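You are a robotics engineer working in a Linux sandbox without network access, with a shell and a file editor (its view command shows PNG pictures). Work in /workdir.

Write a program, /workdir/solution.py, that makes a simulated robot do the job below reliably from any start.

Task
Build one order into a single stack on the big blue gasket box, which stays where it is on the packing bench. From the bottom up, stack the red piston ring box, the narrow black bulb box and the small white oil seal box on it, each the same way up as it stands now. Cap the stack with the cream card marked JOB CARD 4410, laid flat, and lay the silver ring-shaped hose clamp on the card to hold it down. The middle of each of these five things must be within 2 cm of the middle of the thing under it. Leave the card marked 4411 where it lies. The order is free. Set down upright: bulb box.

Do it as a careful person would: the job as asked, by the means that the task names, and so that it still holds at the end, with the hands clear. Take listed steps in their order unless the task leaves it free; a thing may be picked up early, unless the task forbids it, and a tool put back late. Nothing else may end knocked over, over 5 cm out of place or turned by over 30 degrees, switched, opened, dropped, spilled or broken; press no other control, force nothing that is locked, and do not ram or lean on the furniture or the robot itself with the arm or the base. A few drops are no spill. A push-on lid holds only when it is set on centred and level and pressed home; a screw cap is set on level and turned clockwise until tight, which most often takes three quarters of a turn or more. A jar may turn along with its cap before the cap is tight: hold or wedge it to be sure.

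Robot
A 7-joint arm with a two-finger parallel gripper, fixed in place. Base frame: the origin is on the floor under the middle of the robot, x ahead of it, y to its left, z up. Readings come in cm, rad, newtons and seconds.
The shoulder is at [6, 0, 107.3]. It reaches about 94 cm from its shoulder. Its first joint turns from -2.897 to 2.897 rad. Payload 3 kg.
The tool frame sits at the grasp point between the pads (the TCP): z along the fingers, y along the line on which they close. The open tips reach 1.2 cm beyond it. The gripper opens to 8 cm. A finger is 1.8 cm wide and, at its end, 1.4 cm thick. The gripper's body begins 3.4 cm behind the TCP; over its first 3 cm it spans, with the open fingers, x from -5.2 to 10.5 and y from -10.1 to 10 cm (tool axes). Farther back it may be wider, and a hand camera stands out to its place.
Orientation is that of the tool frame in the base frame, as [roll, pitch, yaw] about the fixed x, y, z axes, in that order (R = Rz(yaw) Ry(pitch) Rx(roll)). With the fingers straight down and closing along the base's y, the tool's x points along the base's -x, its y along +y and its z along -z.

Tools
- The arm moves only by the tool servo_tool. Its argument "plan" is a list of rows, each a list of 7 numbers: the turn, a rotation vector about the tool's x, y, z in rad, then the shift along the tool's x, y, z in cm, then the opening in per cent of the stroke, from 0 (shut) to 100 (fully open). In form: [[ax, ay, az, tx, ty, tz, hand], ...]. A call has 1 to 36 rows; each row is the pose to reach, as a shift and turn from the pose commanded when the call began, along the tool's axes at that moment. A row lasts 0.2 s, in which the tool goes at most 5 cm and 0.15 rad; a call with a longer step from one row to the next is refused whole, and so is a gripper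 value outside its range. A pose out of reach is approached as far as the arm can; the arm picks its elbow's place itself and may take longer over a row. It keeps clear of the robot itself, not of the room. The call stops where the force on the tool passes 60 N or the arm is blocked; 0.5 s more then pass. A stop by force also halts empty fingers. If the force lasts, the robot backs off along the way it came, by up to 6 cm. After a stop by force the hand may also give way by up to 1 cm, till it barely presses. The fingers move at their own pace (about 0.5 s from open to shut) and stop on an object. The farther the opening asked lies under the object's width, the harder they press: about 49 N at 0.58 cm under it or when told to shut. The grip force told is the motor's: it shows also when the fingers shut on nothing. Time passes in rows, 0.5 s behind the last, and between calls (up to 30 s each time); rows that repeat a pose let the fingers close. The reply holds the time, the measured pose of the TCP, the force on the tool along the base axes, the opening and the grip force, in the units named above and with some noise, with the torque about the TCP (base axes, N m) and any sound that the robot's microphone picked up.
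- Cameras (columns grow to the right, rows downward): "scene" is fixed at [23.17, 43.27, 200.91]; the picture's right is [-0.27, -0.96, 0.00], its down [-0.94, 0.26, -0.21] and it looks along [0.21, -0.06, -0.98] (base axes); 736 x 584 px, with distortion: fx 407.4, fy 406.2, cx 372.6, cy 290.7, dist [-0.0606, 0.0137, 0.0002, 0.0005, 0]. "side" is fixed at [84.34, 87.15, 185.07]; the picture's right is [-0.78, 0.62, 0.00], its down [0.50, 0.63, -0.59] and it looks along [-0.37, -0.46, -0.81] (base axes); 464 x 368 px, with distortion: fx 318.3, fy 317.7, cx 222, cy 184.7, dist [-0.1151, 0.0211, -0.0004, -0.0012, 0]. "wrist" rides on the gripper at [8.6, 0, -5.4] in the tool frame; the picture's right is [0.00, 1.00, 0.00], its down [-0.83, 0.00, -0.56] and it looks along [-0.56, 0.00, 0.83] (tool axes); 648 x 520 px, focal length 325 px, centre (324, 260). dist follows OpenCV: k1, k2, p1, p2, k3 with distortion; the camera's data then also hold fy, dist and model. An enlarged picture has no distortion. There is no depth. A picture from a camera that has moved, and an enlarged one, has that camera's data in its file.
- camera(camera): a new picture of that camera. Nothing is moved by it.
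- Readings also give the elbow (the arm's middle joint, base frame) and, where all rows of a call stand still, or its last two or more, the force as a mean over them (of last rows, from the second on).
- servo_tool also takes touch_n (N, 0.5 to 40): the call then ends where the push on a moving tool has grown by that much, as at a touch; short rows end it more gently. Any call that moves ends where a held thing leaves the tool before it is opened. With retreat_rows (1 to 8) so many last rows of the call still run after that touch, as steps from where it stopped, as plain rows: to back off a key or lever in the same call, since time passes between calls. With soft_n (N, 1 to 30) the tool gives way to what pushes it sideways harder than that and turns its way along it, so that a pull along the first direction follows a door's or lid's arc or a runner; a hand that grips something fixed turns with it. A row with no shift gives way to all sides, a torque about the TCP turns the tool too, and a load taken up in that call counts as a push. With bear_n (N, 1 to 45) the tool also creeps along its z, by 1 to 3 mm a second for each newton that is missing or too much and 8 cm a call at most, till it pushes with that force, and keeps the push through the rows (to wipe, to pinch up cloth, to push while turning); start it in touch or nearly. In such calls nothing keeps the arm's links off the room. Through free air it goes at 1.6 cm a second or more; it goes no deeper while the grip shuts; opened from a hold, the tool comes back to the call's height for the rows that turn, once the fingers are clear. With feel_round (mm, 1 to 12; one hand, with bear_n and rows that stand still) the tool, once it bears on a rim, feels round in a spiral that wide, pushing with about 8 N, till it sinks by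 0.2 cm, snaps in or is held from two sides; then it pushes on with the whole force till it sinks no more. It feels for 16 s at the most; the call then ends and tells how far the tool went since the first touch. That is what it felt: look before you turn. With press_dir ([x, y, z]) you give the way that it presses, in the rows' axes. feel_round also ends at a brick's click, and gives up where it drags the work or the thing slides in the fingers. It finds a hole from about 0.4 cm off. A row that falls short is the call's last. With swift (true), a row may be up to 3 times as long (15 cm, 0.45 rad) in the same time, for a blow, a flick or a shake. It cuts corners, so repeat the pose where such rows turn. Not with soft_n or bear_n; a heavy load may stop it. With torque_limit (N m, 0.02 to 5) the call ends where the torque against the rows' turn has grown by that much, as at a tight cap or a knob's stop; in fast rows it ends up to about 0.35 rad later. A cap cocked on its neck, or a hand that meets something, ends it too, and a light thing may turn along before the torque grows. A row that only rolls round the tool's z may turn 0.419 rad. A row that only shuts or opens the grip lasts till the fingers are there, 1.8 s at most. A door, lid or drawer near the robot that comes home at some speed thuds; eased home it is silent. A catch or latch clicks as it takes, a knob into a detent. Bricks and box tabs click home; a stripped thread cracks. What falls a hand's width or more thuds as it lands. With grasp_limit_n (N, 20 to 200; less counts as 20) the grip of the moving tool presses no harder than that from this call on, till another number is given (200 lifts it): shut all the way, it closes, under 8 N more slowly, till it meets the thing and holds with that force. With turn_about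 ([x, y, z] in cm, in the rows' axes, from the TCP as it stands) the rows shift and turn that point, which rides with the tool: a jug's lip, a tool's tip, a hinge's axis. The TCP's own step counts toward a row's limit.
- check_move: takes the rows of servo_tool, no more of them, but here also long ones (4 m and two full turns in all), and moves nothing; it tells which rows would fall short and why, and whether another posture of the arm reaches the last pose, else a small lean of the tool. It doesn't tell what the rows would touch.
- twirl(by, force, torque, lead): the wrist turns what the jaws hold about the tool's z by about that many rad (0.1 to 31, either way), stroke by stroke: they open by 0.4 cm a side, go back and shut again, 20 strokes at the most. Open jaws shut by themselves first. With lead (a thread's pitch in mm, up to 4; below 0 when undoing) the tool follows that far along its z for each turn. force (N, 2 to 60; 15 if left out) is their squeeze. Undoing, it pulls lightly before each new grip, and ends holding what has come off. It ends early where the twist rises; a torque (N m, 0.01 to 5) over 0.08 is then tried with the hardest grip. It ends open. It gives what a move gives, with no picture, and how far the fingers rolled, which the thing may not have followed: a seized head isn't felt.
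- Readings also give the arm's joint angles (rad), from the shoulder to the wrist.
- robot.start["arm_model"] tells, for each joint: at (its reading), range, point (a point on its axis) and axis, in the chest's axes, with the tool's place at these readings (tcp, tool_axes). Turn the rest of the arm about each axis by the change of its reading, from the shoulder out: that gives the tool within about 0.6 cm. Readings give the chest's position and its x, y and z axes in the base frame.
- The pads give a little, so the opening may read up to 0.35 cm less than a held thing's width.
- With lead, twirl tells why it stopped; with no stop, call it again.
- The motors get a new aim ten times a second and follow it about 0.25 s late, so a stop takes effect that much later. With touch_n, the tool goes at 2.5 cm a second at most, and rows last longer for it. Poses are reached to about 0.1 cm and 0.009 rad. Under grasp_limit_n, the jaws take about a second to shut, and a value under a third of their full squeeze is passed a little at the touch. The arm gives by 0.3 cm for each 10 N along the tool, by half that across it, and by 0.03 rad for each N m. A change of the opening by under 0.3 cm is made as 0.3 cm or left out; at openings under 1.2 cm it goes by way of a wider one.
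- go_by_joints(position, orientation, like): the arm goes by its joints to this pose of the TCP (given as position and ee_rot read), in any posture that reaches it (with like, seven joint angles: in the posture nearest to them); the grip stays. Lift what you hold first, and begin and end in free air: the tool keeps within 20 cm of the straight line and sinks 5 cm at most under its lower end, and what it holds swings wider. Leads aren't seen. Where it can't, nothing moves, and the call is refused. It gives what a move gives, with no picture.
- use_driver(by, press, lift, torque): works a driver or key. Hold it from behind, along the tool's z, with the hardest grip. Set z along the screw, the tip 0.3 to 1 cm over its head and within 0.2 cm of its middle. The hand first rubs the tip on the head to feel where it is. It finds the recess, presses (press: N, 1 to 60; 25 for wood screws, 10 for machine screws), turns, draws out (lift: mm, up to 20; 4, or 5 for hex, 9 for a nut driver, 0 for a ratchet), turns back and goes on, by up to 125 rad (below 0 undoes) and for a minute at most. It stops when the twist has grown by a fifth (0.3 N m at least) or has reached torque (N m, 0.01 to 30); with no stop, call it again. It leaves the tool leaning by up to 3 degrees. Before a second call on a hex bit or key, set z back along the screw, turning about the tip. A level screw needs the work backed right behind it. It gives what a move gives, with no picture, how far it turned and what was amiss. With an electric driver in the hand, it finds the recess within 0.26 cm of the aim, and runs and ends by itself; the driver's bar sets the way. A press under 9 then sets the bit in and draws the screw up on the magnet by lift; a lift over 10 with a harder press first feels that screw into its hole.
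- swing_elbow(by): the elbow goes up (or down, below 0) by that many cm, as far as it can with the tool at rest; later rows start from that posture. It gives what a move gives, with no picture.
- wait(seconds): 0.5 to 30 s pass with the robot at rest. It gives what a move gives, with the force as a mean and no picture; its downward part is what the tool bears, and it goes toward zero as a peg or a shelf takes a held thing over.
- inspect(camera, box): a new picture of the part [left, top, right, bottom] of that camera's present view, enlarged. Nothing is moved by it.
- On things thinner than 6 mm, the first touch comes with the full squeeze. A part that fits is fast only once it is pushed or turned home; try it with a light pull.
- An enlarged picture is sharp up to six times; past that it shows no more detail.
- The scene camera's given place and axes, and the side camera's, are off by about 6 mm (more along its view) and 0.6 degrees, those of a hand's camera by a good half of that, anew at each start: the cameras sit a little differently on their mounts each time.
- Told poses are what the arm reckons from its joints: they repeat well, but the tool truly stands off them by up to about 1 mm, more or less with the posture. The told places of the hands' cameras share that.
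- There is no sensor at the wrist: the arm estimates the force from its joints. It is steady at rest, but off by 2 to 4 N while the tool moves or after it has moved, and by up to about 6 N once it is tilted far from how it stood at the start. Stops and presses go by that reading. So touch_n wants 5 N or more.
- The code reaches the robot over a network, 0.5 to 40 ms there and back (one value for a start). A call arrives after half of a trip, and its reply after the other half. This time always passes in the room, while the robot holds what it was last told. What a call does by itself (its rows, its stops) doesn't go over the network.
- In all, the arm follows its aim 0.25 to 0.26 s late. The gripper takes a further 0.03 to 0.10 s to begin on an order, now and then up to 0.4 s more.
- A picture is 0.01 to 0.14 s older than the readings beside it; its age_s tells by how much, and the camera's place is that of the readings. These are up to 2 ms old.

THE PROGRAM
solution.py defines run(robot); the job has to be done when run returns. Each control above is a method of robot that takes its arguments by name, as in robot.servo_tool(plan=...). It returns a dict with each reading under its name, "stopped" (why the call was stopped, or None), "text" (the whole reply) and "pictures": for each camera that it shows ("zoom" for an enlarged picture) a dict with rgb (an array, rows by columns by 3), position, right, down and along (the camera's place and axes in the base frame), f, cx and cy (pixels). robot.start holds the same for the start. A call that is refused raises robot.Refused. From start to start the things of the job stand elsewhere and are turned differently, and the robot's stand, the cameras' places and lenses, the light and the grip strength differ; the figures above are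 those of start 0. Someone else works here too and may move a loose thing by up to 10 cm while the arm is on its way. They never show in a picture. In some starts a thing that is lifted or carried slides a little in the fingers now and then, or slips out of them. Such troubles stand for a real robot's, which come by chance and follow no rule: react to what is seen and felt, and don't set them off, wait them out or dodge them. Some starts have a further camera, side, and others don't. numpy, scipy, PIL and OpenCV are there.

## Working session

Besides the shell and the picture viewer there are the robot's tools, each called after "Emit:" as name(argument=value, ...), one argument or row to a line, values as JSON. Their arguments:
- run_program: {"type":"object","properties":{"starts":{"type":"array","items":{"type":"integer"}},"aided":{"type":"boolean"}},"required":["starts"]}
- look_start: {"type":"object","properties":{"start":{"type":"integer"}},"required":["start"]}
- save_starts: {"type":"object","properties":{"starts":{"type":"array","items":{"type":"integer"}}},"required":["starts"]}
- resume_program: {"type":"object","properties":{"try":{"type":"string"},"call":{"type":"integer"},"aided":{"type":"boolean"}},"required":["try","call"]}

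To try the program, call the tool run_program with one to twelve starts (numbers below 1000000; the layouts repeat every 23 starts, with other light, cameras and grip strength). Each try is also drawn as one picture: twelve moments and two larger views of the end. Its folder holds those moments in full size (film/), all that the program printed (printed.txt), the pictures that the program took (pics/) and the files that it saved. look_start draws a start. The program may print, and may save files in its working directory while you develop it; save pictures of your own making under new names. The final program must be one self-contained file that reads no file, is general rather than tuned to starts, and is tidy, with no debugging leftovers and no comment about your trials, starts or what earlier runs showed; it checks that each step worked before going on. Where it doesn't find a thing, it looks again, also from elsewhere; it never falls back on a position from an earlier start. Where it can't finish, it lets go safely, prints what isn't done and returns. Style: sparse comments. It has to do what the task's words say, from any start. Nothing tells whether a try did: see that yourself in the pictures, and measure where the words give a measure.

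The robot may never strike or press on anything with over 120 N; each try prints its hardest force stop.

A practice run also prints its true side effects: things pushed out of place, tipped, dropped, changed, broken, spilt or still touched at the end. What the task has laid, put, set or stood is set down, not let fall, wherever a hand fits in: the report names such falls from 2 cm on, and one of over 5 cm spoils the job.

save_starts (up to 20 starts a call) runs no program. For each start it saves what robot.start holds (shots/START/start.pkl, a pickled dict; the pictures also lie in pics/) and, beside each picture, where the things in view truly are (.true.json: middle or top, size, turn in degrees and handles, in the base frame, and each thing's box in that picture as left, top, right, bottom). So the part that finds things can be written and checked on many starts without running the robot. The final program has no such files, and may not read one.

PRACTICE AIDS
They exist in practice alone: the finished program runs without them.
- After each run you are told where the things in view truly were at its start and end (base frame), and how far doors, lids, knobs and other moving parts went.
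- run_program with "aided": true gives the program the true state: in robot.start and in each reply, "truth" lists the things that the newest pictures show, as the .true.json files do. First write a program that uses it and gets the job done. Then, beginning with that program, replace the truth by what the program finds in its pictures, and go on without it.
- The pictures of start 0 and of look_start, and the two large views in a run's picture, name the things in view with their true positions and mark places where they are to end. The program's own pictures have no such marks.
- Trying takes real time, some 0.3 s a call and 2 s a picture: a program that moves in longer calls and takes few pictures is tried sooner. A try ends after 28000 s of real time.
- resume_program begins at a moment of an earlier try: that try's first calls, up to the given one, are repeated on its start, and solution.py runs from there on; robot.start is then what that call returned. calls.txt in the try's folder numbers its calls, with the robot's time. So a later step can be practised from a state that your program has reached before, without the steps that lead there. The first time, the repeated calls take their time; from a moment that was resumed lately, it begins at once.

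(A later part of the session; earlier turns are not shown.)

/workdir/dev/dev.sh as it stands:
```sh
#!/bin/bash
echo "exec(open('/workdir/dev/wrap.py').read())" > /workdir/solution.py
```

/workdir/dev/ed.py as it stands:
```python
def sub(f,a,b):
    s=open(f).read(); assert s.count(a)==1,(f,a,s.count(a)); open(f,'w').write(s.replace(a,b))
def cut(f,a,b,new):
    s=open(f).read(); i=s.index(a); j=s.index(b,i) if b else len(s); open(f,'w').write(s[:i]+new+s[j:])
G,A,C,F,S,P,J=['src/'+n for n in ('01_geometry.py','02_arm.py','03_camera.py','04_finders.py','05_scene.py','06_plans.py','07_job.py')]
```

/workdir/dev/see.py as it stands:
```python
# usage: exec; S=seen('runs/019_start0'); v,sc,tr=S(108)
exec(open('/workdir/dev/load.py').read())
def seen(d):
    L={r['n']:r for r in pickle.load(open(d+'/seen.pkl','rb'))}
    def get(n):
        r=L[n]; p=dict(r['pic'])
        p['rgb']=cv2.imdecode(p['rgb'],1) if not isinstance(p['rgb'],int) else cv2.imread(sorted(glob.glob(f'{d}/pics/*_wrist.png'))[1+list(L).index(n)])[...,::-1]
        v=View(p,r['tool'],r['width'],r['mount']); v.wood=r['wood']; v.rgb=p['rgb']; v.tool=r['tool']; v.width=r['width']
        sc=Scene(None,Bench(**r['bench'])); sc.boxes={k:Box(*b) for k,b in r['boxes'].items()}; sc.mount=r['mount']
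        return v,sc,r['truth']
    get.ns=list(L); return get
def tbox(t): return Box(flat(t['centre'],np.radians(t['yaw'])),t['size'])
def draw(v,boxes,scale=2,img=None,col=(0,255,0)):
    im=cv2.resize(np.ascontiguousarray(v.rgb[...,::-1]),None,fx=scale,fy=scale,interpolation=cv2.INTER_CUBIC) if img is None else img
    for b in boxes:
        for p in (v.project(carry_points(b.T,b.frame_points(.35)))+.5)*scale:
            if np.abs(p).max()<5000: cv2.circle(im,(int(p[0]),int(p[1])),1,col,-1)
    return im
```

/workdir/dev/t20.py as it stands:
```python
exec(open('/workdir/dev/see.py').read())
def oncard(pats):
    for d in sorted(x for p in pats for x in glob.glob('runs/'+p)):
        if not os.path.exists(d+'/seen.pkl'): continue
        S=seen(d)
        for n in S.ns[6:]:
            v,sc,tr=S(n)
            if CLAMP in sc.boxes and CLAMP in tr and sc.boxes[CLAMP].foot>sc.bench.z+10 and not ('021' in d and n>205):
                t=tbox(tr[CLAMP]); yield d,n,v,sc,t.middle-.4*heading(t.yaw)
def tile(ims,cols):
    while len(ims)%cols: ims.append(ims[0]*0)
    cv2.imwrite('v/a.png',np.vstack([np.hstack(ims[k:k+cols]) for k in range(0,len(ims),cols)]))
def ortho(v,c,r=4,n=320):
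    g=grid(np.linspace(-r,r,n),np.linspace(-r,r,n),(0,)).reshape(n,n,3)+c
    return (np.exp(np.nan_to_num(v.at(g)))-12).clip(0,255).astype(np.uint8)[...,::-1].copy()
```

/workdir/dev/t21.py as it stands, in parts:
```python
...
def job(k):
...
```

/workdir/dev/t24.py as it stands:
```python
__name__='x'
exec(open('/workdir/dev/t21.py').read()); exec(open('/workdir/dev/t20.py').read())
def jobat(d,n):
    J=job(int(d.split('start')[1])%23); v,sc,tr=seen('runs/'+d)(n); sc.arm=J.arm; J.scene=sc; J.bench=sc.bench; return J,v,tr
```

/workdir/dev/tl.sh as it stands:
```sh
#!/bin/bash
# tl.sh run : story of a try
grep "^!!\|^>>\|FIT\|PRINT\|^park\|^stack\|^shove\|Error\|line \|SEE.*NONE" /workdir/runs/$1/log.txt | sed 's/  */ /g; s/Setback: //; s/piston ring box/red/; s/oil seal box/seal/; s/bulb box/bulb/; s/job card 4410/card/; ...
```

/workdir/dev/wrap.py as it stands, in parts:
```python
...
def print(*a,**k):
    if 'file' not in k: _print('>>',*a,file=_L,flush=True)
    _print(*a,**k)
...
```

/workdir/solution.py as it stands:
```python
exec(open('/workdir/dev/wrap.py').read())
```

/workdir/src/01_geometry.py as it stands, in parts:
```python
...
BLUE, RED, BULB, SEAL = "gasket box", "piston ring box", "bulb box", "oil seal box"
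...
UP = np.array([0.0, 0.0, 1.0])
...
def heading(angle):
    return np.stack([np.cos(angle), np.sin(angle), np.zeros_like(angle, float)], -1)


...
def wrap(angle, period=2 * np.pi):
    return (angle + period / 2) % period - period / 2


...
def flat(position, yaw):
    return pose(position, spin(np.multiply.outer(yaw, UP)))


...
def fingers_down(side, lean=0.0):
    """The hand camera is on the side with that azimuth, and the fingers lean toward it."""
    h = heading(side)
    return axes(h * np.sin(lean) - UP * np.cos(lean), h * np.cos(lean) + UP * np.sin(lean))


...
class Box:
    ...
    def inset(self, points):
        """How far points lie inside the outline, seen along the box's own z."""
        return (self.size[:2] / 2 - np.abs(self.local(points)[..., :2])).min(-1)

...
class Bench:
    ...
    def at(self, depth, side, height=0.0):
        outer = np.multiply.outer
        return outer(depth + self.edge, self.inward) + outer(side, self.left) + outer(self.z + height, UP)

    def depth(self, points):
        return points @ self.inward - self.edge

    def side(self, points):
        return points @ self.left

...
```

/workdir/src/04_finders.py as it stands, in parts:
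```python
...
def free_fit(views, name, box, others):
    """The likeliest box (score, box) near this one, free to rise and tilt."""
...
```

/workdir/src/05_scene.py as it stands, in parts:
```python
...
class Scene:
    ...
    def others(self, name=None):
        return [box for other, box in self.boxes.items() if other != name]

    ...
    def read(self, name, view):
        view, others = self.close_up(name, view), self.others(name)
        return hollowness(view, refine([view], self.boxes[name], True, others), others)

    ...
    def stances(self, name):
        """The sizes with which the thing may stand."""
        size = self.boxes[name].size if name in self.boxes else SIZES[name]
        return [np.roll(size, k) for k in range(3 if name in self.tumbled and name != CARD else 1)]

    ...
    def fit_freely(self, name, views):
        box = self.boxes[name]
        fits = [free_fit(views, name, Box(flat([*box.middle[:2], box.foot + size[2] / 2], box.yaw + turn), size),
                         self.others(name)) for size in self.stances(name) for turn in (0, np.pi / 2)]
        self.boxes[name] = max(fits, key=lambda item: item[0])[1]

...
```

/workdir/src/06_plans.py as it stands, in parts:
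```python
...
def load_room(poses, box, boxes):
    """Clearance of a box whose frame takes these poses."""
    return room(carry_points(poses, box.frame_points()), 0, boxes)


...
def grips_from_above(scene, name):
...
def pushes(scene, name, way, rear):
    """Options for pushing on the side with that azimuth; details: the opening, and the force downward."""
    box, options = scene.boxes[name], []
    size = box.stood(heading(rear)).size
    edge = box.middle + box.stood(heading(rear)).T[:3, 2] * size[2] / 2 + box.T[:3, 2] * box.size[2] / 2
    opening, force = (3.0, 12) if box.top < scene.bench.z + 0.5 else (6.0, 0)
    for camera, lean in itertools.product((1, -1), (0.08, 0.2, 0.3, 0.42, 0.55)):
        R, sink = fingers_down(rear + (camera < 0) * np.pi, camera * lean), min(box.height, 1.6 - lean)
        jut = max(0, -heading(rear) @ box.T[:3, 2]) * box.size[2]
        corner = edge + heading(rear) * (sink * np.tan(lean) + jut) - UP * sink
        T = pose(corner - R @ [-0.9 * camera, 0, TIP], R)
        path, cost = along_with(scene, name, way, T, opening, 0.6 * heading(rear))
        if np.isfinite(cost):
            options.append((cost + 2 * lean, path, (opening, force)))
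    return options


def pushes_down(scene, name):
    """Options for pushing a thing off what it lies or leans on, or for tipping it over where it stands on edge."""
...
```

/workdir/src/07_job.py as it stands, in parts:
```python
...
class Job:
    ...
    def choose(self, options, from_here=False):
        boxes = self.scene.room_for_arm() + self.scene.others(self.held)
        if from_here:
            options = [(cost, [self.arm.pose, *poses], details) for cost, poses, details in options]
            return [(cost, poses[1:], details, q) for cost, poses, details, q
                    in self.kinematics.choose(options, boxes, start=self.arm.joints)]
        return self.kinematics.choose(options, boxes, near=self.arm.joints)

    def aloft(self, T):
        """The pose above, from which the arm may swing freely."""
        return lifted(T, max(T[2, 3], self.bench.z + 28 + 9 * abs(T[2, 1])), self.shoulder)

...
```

View /workdir/runs/066_start140/film.png

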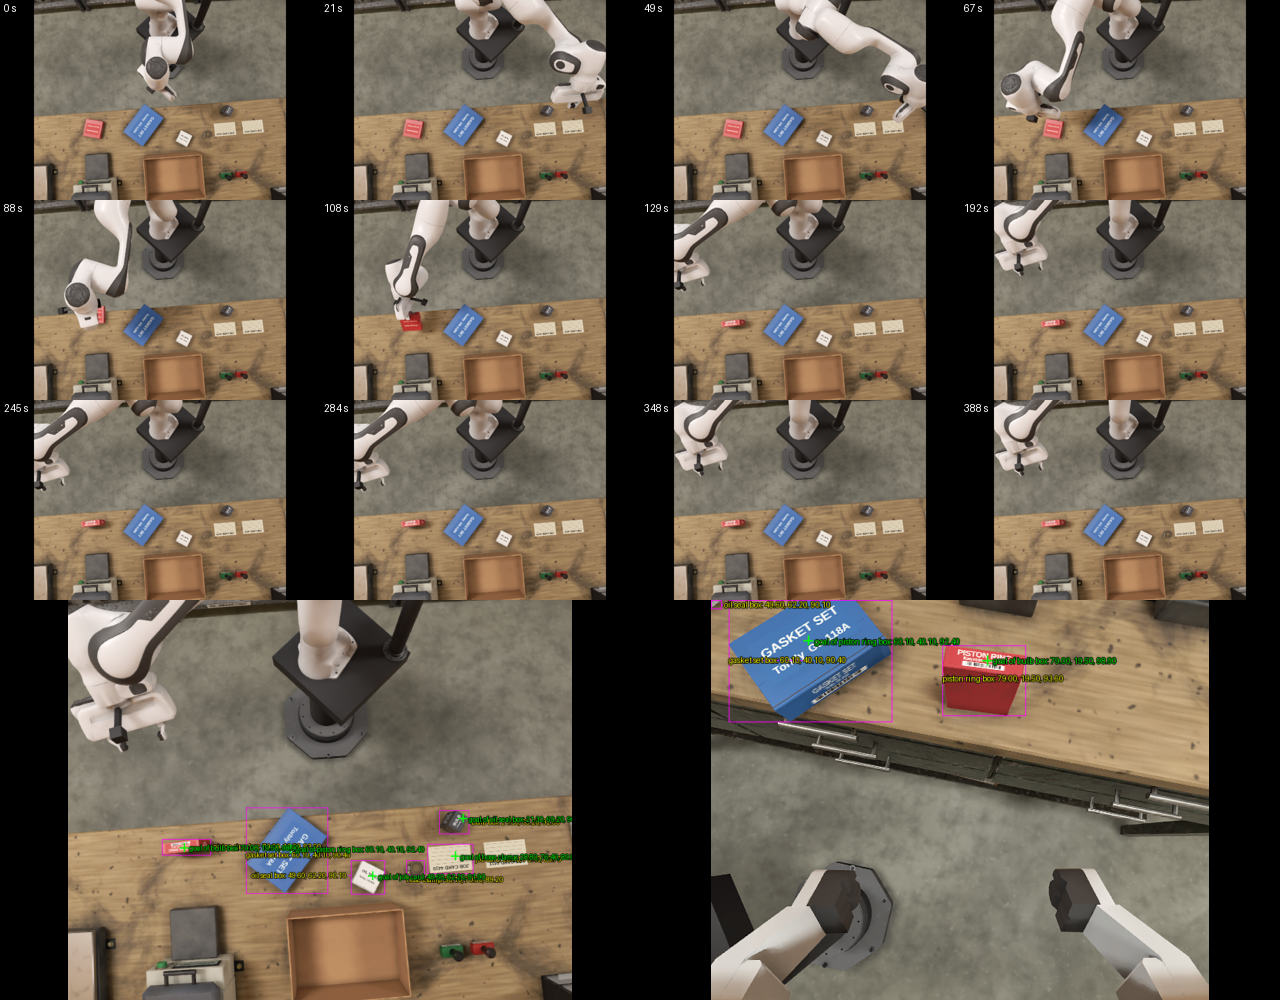

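```bash
cd /workdir && cat > /tmp/e.py <<'E'
exec(open('dev/ed.py').read())
sub(P,'''    for camera, lean in itertools.product((1, -1), (0.08, 0.2, 0.3, 0.42, 0.55)):
        R, sink = fingers_down(rear + (camera < 0) * np.pi, camera * lean), min(box.height, 1.6 - lean)
        jut = max(0, -heading(rear) @ box.T[:3, 2]) * box.size[2]
        corner = edge + heading(rear) * (sink * np.tan(lean) + jut) - UP * sink
''','''    jut = max(0, -heading(rear) @ box.T[:3, 2]) * box.size[2]
    for camera, lean in itertools.product((1, -1), (0.08, 0.2, 0.3, 0.42, 0.55) + (-0.2, -0.4) * (force == 0)):
        R, sink = fingers_down(rear + (camera < 0) * np.pi, camera * lean), min(box.height, 1.6 - abs(lean))
        corner = edge + heading(rear) * (sink * max(0, np.tan(lean)) + jut) - UP * sink
''')
sub(P,"options.append((cost + 2 * lean, path, (opening, force)))","options.append((cost + 2 * abs(lean), path, (opening, force)))")
E
python /tmp/e.py; cat > dev/t43.py <<'E'
exec(open('/workdir/dev/t24.py').read())
ns=seen('runs/066_start140').ns; print(ns[-8:])
J,v,tr=jobat('066_start140',ns[-1]); sc=J.scene
b=sc.boxes[RED]; print(b.middle,b.size,J.bench.depth(b.middle))
sc.tumbled[RED]=np.array([.63,.78,0])
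op=pushes_down(sc,RED); print(len(op))
r=J.choose([(c,[J.aloft(p[0]),*p],d) for c,p,d in op]); print([(round(x[0],2),lean(x[1][1])) for x in r])
# fuzz: standing red at random places
R=np.random.default_rng(0); bad=0
for k in range(23):
    J=job(k); sc=J.scene; red=sc.boxes[RED]; be=J.bench; out=[]
    for i in range(6):
        while 1:
            s=R.uniform(); p=be.at(R.uniform(4,22),be.side(red.middle)*s+(1-s)*be.side(sc.boxes[BLUE].middle),5)
            if sc.boxes[BLUE].inset(p)>1: p=p+UP*3.5
            b=Box(flat(p,be.facing+R.normal()*.6),(3,10,10))
            if load_room(b.T,b,sc.others(RED)+sc.clutter)>-.05: break
        sc.boxes[RED]=b; sc.tumbled[RED]=b.T[:3,0]*R.choice([-1,1])
        op=pushes_down(sc,RED); r=J.choose([(c,[J.aloft(p[0]),*p],d) for c,p,d in op])
        out.append(f'{r[0][0]:.1f}' if r else f'NONE({len(op)} d{be.depth(p):.0f} r{np.linalg.norm((p-J.shoulder)[:2]):.0f} h{p[2]-be.z:.0f} a{wrap(b.yaw-be.facing):.1f})')
    print(k,*out,flush=True)
E
python dev/t43.py
```

```text
[159, 163, 167, 171, 176, 180, 184, 188]
[79.02 19.48 93.56] [10.  3. 10.] 6.817661380067243
14
[(np.float64(2.81), 0.2), (np.float64(3.14), 0.4), (np.float64(4.48), 0.2), (np.float64(4.77), 0.4)]
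0 0.7 3.2 2.6 0.7 2.5 4.6
1 0.5 0.8 4.4 4.4 0.8 4.4
2 2.7 0.9 1.5 1.0 0.9 2.7
3 4.4 NONE(22 d21 r86 h5 a0.1) 4.0 4.7 4.4 4.4
4 4.3 6.3 4.5 4.5 4.3 4.6
5 0.7 0.4 2.0 4.0 2.6 4.0
6 3.7 6.4 1.5 1.7 0.4 0.4
7 4.4 3.3 4.4 0.9 4.3 0.3
8 4.3 NONE(0 d22 r72 h5 a-0.7) 2.4 2.2 4.3 4.6
9 1.7 1.5 0.6 0.4 4.5 3.5
10 2.6 4.3 1.2 4.6 0.7 6.3
11 0.3 0.3 0.5 4.3 2.6 6.3
12 1.9 4.4 0.6 2.5 2.6 4.5
13 0.4 0.3 4.3 0.4 3.8 2.3
14 5.7 NONE(28 d11 r84 h5 a0.7) NONE(28 d16 r88 h5 a-0.5) 3.4 3.4 NONE(24 d22 r91 h5 a0.6)
15 NONE(27 d19 r88 h5 a-0.2) 4.1 2.6 4.3 0.9 0.4
16 1.9 1.1 6.3 0.8 5.8 4.9
17 4.6 6.3 2.6 6.3 3.2 4.4
18 2.6 0.8 1.9 0.3 0.9 3.0
19 0.8 4.4 0.4 4.8 2.3 3.5
20 4.4 2.3 2.3 4.3 0.3 4.3
21 2.3 0.4 6.3 4.3 2.3 0.3
22 2.5 6.3 6.4 4.5 0.4 4.5
```

```bash
cd /workdir && sed -i 's/+ (-0.2, -0.4) \* (force == 0)/+ (-0.2, -0.4, -0.6) * (force == 0)/' src/06_plans.py && dev/tl.sh 066_start137 34; grep -n "STOP" runs/066_start137/log.txt | grep -v "touch$\|touch " | cut -c1-220 | head
```

```text
stack red
shove red
!! STAGE red tumble
>> the red isn't in the hand.
 FIT red [78.8 19.8 92.6] [ 3. 10. 10.] tilt 0 truth ([78.8, 19.7, 92.7], 90) 14s
 PRINT 0.0 [-0.46 -0.89 -0. ]
stack red
shove red
 FIT red [75.59 13.82 89.2 ] [10. 10. 3.] tilt 1 truth ([75.6, 13.8, 89.2], 0) 16s
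 PRINT 0.141 [0.02 0.01 1. ]
shove red
stack bulb
stack seal
!! STAGE seal lean
>> the seal isn't in the hand.
 FIT seal [61.49 42.8 88.99] [7. 7.02 3. ] tilt 17 truth ([61.5, 42.0, 91.2], 29) 6s
 PRINT 0.169 [ 0. -0.29 0.96]
park seal
>> no way to take the seal.
 FIT seal [61.55 42.61 89.25] [7. 7.02 3. ] tilt 13 truth ([61.5, 42.0, 91.2], 29) 6s
 PRINT 0.162 [-0.06 -0.21 0.98]
stack seal
>> no way to take the seal.
stack seal
>> no way to take the seal.
stack seal
>> no way to take the seal.
stack seal
>> no way to take the seal.
stack seal
>> no way to take the seal.
stack seal
>> no way to take the seal.
stack seal
212:   #211 servo t=347 n=13 p=[62.51 40.7  98.75] F=[ 1. -1. -2.] w=6.97 g=4 T[62.6, 40.7, 98.7] y-59 t0 STOP stopped in row 13: the force on the tool passed its limit at 60 N (the readings are from after the stop)
```

View /workdir/runs/066_start137/film.png

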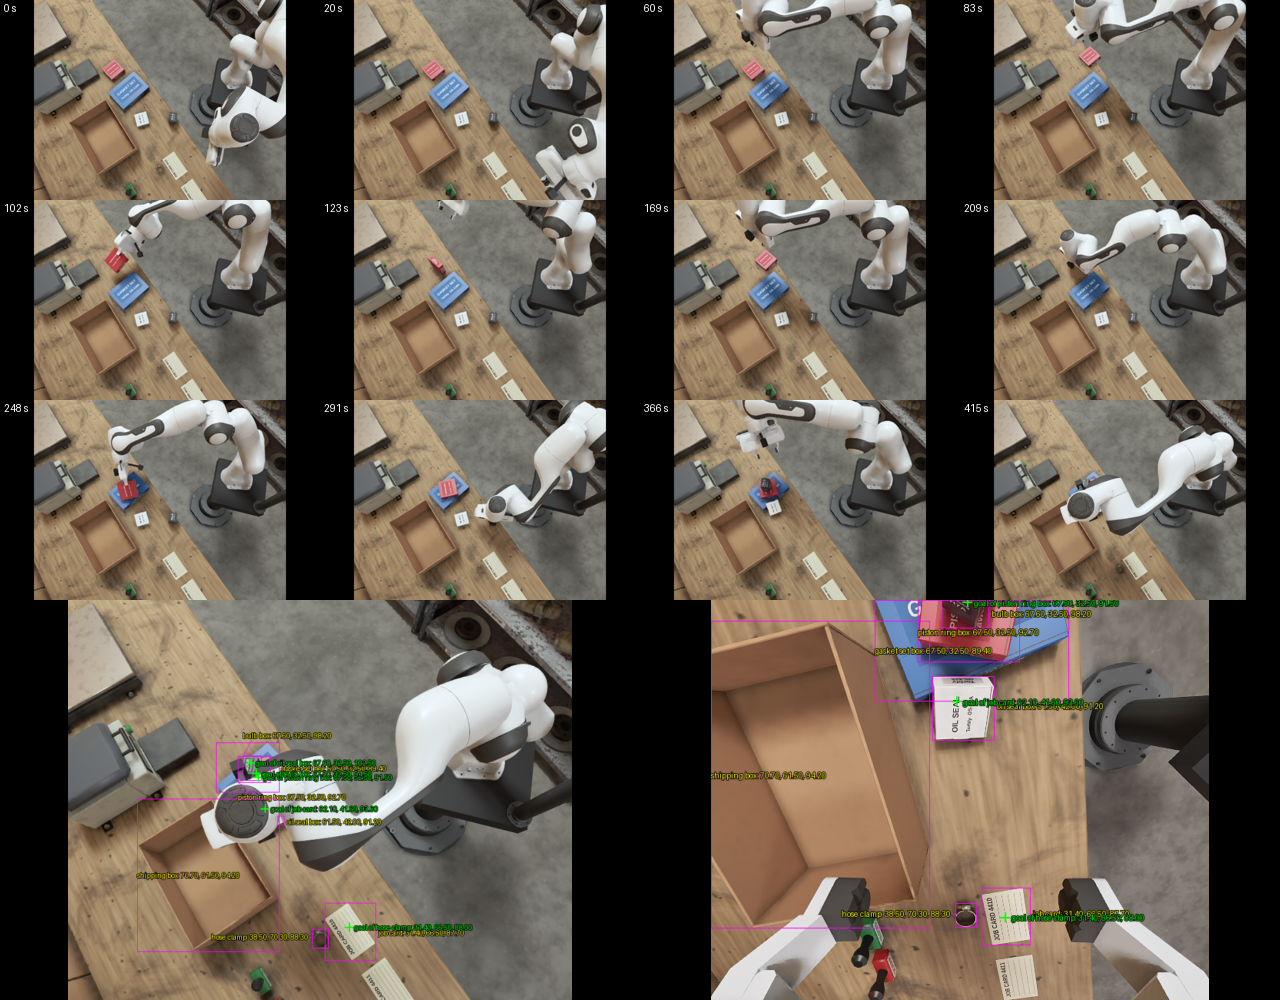

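```bash
cd /workdir && cat src/04_finders.py
```

```text
# ---------------------------------------------------------------- finding things

PALE = (SEAL, CARD, OTHER_CARD)
EDGES = [(k, (k + 1) % 3, (k + 2) % 3, a, b) for k in range(3) for a in (-1, 1) for b in (-1, 1)]


def likeness(name, colour):
    """From 0 to 1: how well log colours, relative to the wood's, suit that thing."""
    red, green, blue = np.moveaxis(colour, -1, 0)
    if name == BLUE:
        return ramp(blue - red, 0.3, 0.7)
    if name == RED:
        return ramp(red - green, 0.05, 0.4)
    if name == BULB:
        return (ramp(1.3 * (blue - red) - 0.8 * green, 0.2, 0.7) * ramp(blue - red, 0.8, 0.55)
                * ramp(red - green, 0.3, 0.15))
    return ramp(np.minimum(green, red + 0.15), 0.08, 0.33) * ramp(red - green, 0.15, 0.03)


def outline(view, poses, size, top_only, count):
    """Points on boxes' edges, their pixels, outward normals, and the edges' lengths where they bound it."""
    half, local = np.asarray(size) / 2, np.zeros((12, count, 3))
    eye = np.einsum("nji,nj->ni", poses[:, :3, :3], view.eye - poses[:, :3, 3])
    bounds = np.zeros((len(poses), 12), bool)
    for e, (k, i, j, a, b) in enumerate(EDGES):
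        local[e][:, k], local[e][:, i], local[e][:, j] = np.linspace(-0.85, 0.85, count), a, b
        bounds[:, e] = local[e][:, 2].min() == 1 if top_only else (a * eye[:, i] > half[i]) != (b * eye[:, j] > half[j])
    used = bounds.any(0)
    local = local[used]
    points = carry_points(poses, local.reshape(-1, 3) * half).reshape(len(poses), -1, count, 3)
    pixels = view.project(points)
    along = pixels[:, :, -1:] - pixels[:, :, :1]
    normal = unit(along[..., ::-1] * [1, -1])
    centre = view.project(poses[:, :3, 3] + poses[:, :3, 2] * half[2] * top_only)
    normal *= np.sign(((pixels[:, :, :1] - centre[:, None, None]) * normal).sum(-1, keepdims=True))
    scale = view.focal[0] / np.linalg.norm(points - view.eye, axis=-1, keepdims=True)
    return local, points, pixels, normal * scale, bounds[:, used] * np.linalg.norm(along[:, :, 0], axis=-1)


def contrast(view, image, poses, size, top_only, reach, others=(), count=4):
    """How much more alike the inside of each pose's outline is than the outside, and the share in view."""
    _, points, pixels, normal, length = outline(view, poses, size, top_only, count)
    step = view.pixels(pixels - reach * normal, image) - view.pixels(pixels + reach * normal, image)
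    for box in others:
        step[box.hides(view.eye, points + 0.05 * UP)] = np.nan
    weight = length * np.isfinite(step).mean(-1)
    edges, total = mean(step, -1), weight.sum(-1) + 1e-9
    average = (edges * weight).sum(-1) / total
    worst = np.where(weight > 0.1 * length.sum(-1, keepdims=True), edges, 1).min(-1)
    return 0.6 * average + 0.4 * np.minimum(worst, average), total / (length.sum(-1) + 1e-9)


def snap(view, box, top_only, window, others):
    """Where the box's edges really are: points in its frame, pixels, normals and weights."""
    local, points, pixels, normal, length = (x if k == 0 else x[0] for k, x in enumerate(
        outline(view, box.T[None], box.size, top_only, 12)))
    offsets = np.linspace(-window - 0.2, window + 0.2, int(window / 0.025) + 9)
    profile = view.pixels(pixels[:, :, None] + offsets[:, None] * normal[:, :, None])
    for other in others:
        profile[other.hides(view.eye, points + 0.05 * UP)] = np.nan
    seen = np.isfinite(profile).all((-1, -2)) & (length[:, None] > 3)
    profile = np.where(seen[..., None, None], profile, np.nan)
    profile -= 0.6 * profile.mean(-1, keepdims=True) * (not top_only)
    change = unit(mean(profile[:, :, :3] - profile[:, :, -3:], (1, 2)))
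    level = np.einsum("ektc,ec->ekt", np.nan_to_num(profile), change)
    step = (level[..., :-4] - level[..., 4:]) * (1 - 0.4 * (offsets[2:-2] / offsets[-1]) ** 2)
    where = offsets[2] + peak(step) * (offsets[1] - offsets[0])
    target = pixels + where[..., None] * normal
    weight = ramp(step.max(-1), 0.02, 0.12) * np.sqrt(length[:, None] / length.max())
    normal = np.broadcast_to(normal / (normal ** 2).sum(-1, keepdims=True), target.shape)
    return local[seen], target[seen], normal[seen], weight[seen]


def refine(views, box, top_only, others=(), resize=False):
    """Fits a level box to its edges in the views."""
    def shaped(x):
        size = box.size * (1 + np.r_[x[3:], 0] if resize else 1)
        return Box(flat([*(box.middle[:2] + x[:2]), box.foot + size[2] / 2], box.yaw + x[2]), size)

    def misses(x):
        fit = shaped(x)
        return np.concatenate([x[:3] * 0.03, np.repeat(x[3:], 20) * 2] + [
            ((view.project(carry_points(fit.T, local * fit.size / 2)) - target) * normal).sum(-1) * weight
            for view, (local, target, normal, weight) in found])

    x, rims = np.zeros(5 if resize else 3), {top_only, False}
    for window in (0.45, 0.3, 0.2):
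        found = [(view, snap(view, shaped(x), top, window, others)) for view in views for top in rims]
        x = least_squares(misses, x, loss="cauchy", f_scale=window / 3, x_scale="jac").x
    return shaped(x)


def search_box(view, name, size, spots, others=(), count=1):
    """The likeliest boxes (score, box) of that kind and size that stand on any of these spots."""
    image, top_only = likeness(name, view.image - view.wood).astype(np.float32), name in PALE
    if len(spots) > 100:
        inner = grid((-0.3, 0, 0.3), (-0.3, 0, 0.3), (0,)) * min(size[:2]) + [0, 0, size[2]]
        filled = np.nan_to_num(image)
        for box in others:
            if box.foot > spots[:, 2].min() + size[2] - 0.5:
                cv2.fillConvexPoly(filled, view.hull(carry_points(box.T, box.frame_points(30))), 0.5)
        spots = spots[view.at(spots + inner[4], cv2.dilate(filled, np.ones((9, 9)))) > 0.25]
        spots = spots[mean(view.at(spots[:, None] + inner, filled), 1) > 0.2]
    spots = spots + UP * size[2] / 2
    if len(spots) > 1200:
        spots = spots[np.linspace(0, len(spots) - 1, 1200).astype(int)]
    if not len(spots):
        return []
    period = np.pi / 2 if abs(size[0] / size[1] - 1) < 0.08 else np.pi
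    turn = 1.6 / max(size[:2])
    yaws = np.linspace(0, period, int(period / min(turn, 0.2)) + 1, endpoint=False)
    poses = flat(spots[:, None], yaws).reshape(-1, 4, 4)

    def rate(poses, reach, others=(), count=4):
        score, share = contrast(view, image, poses, size, top_only, reach, others, count)
        return score * ramp(share, 0.25, 0.75)

    scores, found = rate(poses, 0.7, others if len(spots) < 100 else ()), []
    for _ in range(count + 1):
        best = poses[scores.argmax()]
        scores[np.linalg.norm(poses[:, :2, 3] - best[:2, 3], axis=1) < 0.6 * min(size[:2])] = -9
        for step, reach in ((0.4, 0.5), (0.15, 0.3)):
            moves = grid(*[np.arange(-2, 3) * step] * 3)
            near = best @ flat(moves * [1, 1, 0], moves[:, 2] * turn)
            rates = rate(near, reach, others, 6) + 0.3 * rate(near, reach / 2, others, 6)
            best = near[rates.argmax()]
        found.append((rates.max() / 1.3, Box(best, size)))
    return sorted(found, key=lambda item: -item[0])[:count]


def free_fit(views, name, box, others):
    """The likeliest box (score, box) near this one, free to rise and tilt."""
    images = [likeness(name, view.image - view.wood).astype(np.float32) for view in views]
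    random, best = np.random.default_rng(0), box.T
    for spread in np.geomspace(1.2, 0.05, 14):
        moves = np.r_[np.zeros((1, 6)), random.normal(0, spread, (500, 6))]
        poses, scores = best @ pose(moves[:, :3], spin(moves[:, 3:] * 2 / max(box.size))), 0
        for (view, image), reach in itertools.product(zip(views, images), (0.1 + spread / 2, 0.3 + spread)):
            score, share = contrast(view, image, poses, box.size, name in PALE, reach, others, 6)
            scores = scores + score * ramp(share, 0.2, 0.6)
        best = poses[scores.argmax()]
    return scores.max(), Box(best, box.size).stood(UP)


def print_share(view, box, others):
    """The share of the box's top that fine strokes cover, or None if too little of it is seen."""
    x, y = (np.arange(-0.4 * s, 0.4 * s, 0.05) for s in box.size[:2])
    points = carry_points(box.T, grid(x, y, (box.size[2] / 2,))).reshape(len(x), len(y), 3)
    face = view.at(points)[..., 1]
    seen = np.isfinite(face) & ~np.any([other.hides(view.eye, points + 0.3 * UP) for other in others], 0)
    face = cv2.GaussianBlur(np.nan_to_num(face, nan=mean(face)), (0, 0), 1)
    strokes = np.max([cv2.morphologyEx(face, kind, np.ones((11, 11))) for kind in (cv2.MORPH_TOPHAT, cv2.MORPH_BLACKHAT)], 0)
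    return np.mean(strokes[seen] > 0.25) if seen.mean() > 0.7 else None


def rim(view, centres, radius, dark, angles):
    """How far a ring of that radius stands out round each centre, as a light line or a dark band."""
    radii = radius + np.array([[-1], [0], [1]]) * (0.8 if dark else 0.33)
    levels = view.at(centres[:, None, None] + heading(angles)[:, None] * radii, np.ascontiguousarray(view.image[..., 2]))
    ridge = np.tanh((levels[..., 1] - (levels[..., 0] + levels[..., 2]) / 2) / 0.12)
    return -ridge if dark else ridge


def search_ring(view, spots, others, dark):
    """The likeliest hose clamp (score, box) on these spots; the box's x points to the screw."""
    size = np.array(SIZES[CLAMP])
    radius, height = size[0] / 2 - 0.05, size[2] / 2 if dark else size[2]
    spots = spots + UP * height
    spots = spots[np.isfinite(view.at(spots)[:, 0])]
    for box in others:
        clear = ~box.hides(view.eye, spots, 1.0) & (box.distance(spots) > 1.2)
        spots = spots[clear | (box.top < spots[:, 2] - height + 0.3)]
    if not len(spots):
        return []
    angles = np.linspace(0, 2 * np.pi, 36, endpoint=False)
    spots = spots[np.argsort(-np.nansum(rim(view, spots, radius, dark, angles[::3]), 1))[:60]]
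    spots = (spots[:, None] + grid(*[np.arange(-0.2, 0.21, 0.067)] * 2, (0,))).reshape(-1, 3)
    ridges = rim(view, spots, radius, dark, angles)
    scores = mean(ridges, 1) * ramp(np.isfinite(ridges).mean(1), 0.4, 0.8)
    centre = spots[scores.argmax()]
    band = view.at(centre + heading(angles)[:, None] * (radius + np.array([[0.4], [0.55], [1.0], [1.15]])))[..., 2]
    bulge = np.tanh(np.nan_to_num(band @ [1, 1, -1, -1]) * (-2 if dark else 2))
    bulge = sum(np.roll(bulge, k) for k in range(-2, 3))
    return [(scores.max(), Box(flat(centre + UP * (size[2] / 2 - height), angles[bulge.argmax()]), size))]


def hollowness(view, card, others):
    """Near 0 where the card's heading ends in a 1, about 0.6 for a 0, and between where it is hidden."""
    x, y = np.arange(-0.49, 0.49, 0.004), np.arange(0.2, 0.47, 0.01)
    face = grid(y, x, (0,))[:, [1, 0, 2]].reshape(len(y), len(x), 3) * card.size
    inks = []
    for way in (1, -1):
        points = carry_points(card.T, face * [way, way, 1])
        band = view.at(points).mean(-1)
        ink = cv2.morphologyEx(np.nan_to_num(band), cv2.MORPH_BLACKHAT, np.ones((19, 19)))
        ink[np.any([np.isnan(band)] + [box.hides(view.eye, points + 0.1 * UP) for box in others], 0)] = np.nan
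        inks.append(ink)
    ink = max(inks, key=lambda ink: np.median(np.nansum(ink, 0)))
    if np.isnan(ink[:, -50:]).any():
        return 0.2
    ink = np.nan_to_num(ink)
    row = np.convolve(ink[:, -120:].mean(1), np.hanning(15), "same").argmax()
    line, profile = (ink[max(row - half, 0):row + half + 1].mean(0) for half in (2, 7))
    end = max(np.nonzero(profile[:-6] > 0.45 * np.percentile(profile, 80))[0], default=14)
    strokes = min(line[end - 4:end].max(), line[end - 14:end - 9].max())
    return (strokes - line[end - 8:end - 5].mean()) / (line.max() + 1e-6)


def fit_edge(views, bench):
    """Corrects the bench's front edge from views that look down past it."""
    depths, points = np.arange(-4.5, 4.5, 0.1), []
    for view in views:
        sides = bench.side(view.eye) + np.arange(-30, 30, 1.0)
        level = mean(warmth(view.at(bench.at(depths[:, None], sides[:, None, None] + [-0.3, 0, 0.3], -0.4))), -1, np.nan)
        steps = level[:, 4:] - level[:, :-4]
        seen = np.isfinite(steps).mean(1) > 0.6
        points += list(bench.at(depths[2] + 0.1 * peak(np.nan_to_num(steps[seen])), sides[seen]))
    if len(points) < 30:
        raise Setback("the bench's edge isn't seen")
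    points, x = np.array(points), [bench.facing, bench.edge]
    for scale in (1.0, 0.3, 0.1):
        x = least_squares(lambda x: points @ heading(x[0]) - x[1], x, loss="cauchy", f_scale=scale).x
    bench.facing, bench.edge = x


def fit_carton(views, bench):
    """The open carton, by its light rim."""
    size = np.array(SIZES[CARTON])
    t = np.linspace(-0.48, 0.48, 12)[:, None]
    across = np.repeat([[-1, 0, 0], [1, 0, 0], [0, -1, 0], [0, 1, 0]], len(t), 0)
    local = (across / 2 + np.tile(t, (4, 1)) * across[:, [1, 0, 2]] + UP / 2) * size - 0.2 * across
    local = local[:, None] + across[:, None] * np.array([[-0.55], [0], [0.55]])
    images = [np.ascontiguousarray(view.image[..., 1]) for view in views]

    def rate(x):
        poses = flat(bench.at(x[:, 0], x[:, 1], size[2] / 2 + x[:, 3]), bench.facing + x[:, 2])
        points = carry_points(poses, local.reshape(-1, 3))
        levels = np.array([view.at(points, image) for view, image in zip(views, images)]).reshape(len(views), len(x), -1, 3)
        return np.nansum(np.tanh((levels[..., 1] - np.maximum(levels[..., 0], levels[..., 2])) / 0.1).clip(0), (0, 2))

    middle = np.mean([bench.side(view.eye) for view in views])
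    trials = grid(np.arange(30, 48, 0.35), middle + np.arange(-35, 35, 1.5), (-0.04, 0, 0.04), (0,))
    best = trials[rate(trials).argmax()]
    for steps in ((0.2, 0.3, 0.015, 0.3), (0.15, 0.3, 0.01, 0.2), (0.08, 0.1, 0.005, 0.1)):
        trials = best + grid(np.arange(-2, 3), np.arange(-8, 9), np.arange(-2, 3), np.arange(-2, 3)) * steps
        best = trials[rate(trials).argmax()]
    return Box(flat(bench.at(best[0], best[1], size[2] / 2 + best[3]), bench.facing + best[2]), size)


def fit_clutter(views, bench, known):
    """Low boxes round whatever else covers the front part of the bench."""
    cell = 0.5
    middle = np.mean([bench.side(view.eye) for view in views])
    depths, sides = np.arange(1, 34, cell), middle + np.arange(-80, 80, cell)
    spots, greyness = bench.at(depths[:, None], sides), []
    for view in views:
        grey = warmth(view.wood - view.at(spots))
        for box in known:
            grey[box.hides(view.eye, spots, 0.8) | (box.inset(spots) > -0.8)] = np.nan
        greyness.append(grey)
    covered = (mean(np.clip(greyness, 0, 0.25), 0) > 0.13).astype(np.uint8)
    covered = cv2.morphologyEx(covered, cv2.MORPH_OPEN, np.ones((7, 7)))
    return [Box(flat(bench.at(depths[r] + (h - 1) * cell / 2, sides[c] + (w - 1) * cell / 2, 2), bench.facing),
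                (h * cell, w * cell, 4)) for c, r, w, h, _ in cv2.connectedComponentsWithStats(covered)[2][1:]]
```

```bash
cd /workdir && cat > /tmp/e.py <<'E'
exec(open('dev/ed.py').read())
sub(F,'''def free_fit(views, name, box, others):
    """The likeliest box (score, box) near this one, free to rise and tilt."""''','''def free_fit(views, name, box, others, floor):
    """The likeliest box (score, box) near this one, free to tilt and to lie at any height over the floor."""''')
sub(F,'''/ max(box.size))), 0
''','''/ max(box.size))), 0
        poses[:, 2, 3] = np.maximum(poses[:, 2, 3], floor + np.abs(poses[:, 2, :3]) @ box.size / 2)
''')
sub(S,'''                         self.others(name)) for size in self.stances(name) for turn in (0, np.pi / 2)]''','''                         self.others(name), self.bench.z - 0.2)
                for size in self.stances(name) for turn in (0, np.pi / 2)]''')
E
python /tmp/e.py; cat > dev/t44.py <<'E'
# refit recorded tumbles
exec(open('/workdir/dev/see.py').read())
import re,sys,warnings; warnings.filterwarnings('ignore')
from multiprocessing import Pool
jobs=[]
for d in sorted(glob.glob('runs/05[89]_*')+glob.glob('runs/06*')):
    try: L=open(d+'/log.txt').read().split('\n')
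    except: continue
    vs=[]; last=None
    for l in L:
        m=re.match(r'\s+#(\d+) view',l)
        if m: vs.append(int(m[1]))
        m=re.match(r'\s+FIT (.*?) \[.* tilt (\d+) truth \((\[.*\]), (\d+)\)',l)
        if m and (m[3],m[4])!=last: last=(m[3],m[4]); jobs.append((d,m[1],vs[-3:],eval(m[3]),int(m[4]),l))
def f(j):
    d,name,ns,c,tilt,l=j
    g=seen(d); V=[g(n) for n in ns]; sc=V[-1][1]; sc.tumbled[name]=UP
    sc.fit_freely(name,[v[0] for v in V]); b=sc.boxes[name]
    old=np.array([float(x) for x in re.search(r'\[(.*?)\]',l)[1].split()])
    return f"{d[5:]} {name[:4]} err {np.linalg.norm(b.middle-c):.1f} (old {np.linalg.norm(old-c):.1f}) tilt {np.degrees(np.arccos(b.T[2,2])):.0f} true {tilt}"
with Pool(4) as p:
    R=p.map(f,jobs)
print(len(R)); print(*[r for r in R if ' err 0.[012]' and (not re.search(r'err 0\.[0-3]',r) or not re.search(r'true (0|90|180)$',r))],sep='\n')
E
nproc; time python dev/t44.py
```

```text
2
46
058_start130 bulb err 0.7 (old 0.7) tilt 10 true 90
059_start132 pist err 0.1 (old 0.1) tilt 15 true 19
059_start132 bulb err 45.9 (old 48.2) tilt 17 true 90
065_start136 pist err 0.1 (old 0.1) tilt 26 true 25
065_start136 oil  err 0.1 (old 0.1) tilt 13 true 168
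066_start137 oil  err 0.3 (old 2.4) tilt 23 true 29
real	3m40.800s
user	7m12.497s
sys	0m2.377s
```

```bash
cd /workdir; cat > dev/t45.py <<'E'
exec(open('/workdir/dev/t24.py').read())
import re
d='066_start137'; vs=[]
for l in open(f'runs/{d}/log.txt'):
    m=re.match(r'\s+#(\d+) view',l)
    if m: vs.append(int(m[1]))
    if 'FIT oil' in l: break
g=seen('runs/'+d)
J,v,tr=jobat(d,vs[-1]); sc=J.scene; sc.tumbled[SEAL]=UP
sc.fit_freely(SEAL,[g(n)[0] for n in vs[-3:]]); b=sc.boxes[SEAL]; sc.tumbled[SEAL]=b.T[:3,2]
print(b.middle,b.T[:3,2],J.bench.depth(b.middle))
op=grips_from_above(sc,SEAL); print(len(op),len(J.choose(op)))
op=pushes_down(sc,SEAL); r=J.choose([(c,[J.aloft(p[0]),*p],d) for c,p,d in op]); print(len(op),[(round(x[0],2),lean(x[1][1]),(x[1][-2][:3,3]-x[1][3][:3,3]).round()) for x in r[:3]])
E
python dev/t45.py
```

```text
[61.51 41.92 90.96] [-0.33  0.23  0.92] 17.216669997234092
6 6
0 []
```

```bash
cd /workdir && rm dev/drop.txt && dev/dev.sh
```

```text
(no output)
```

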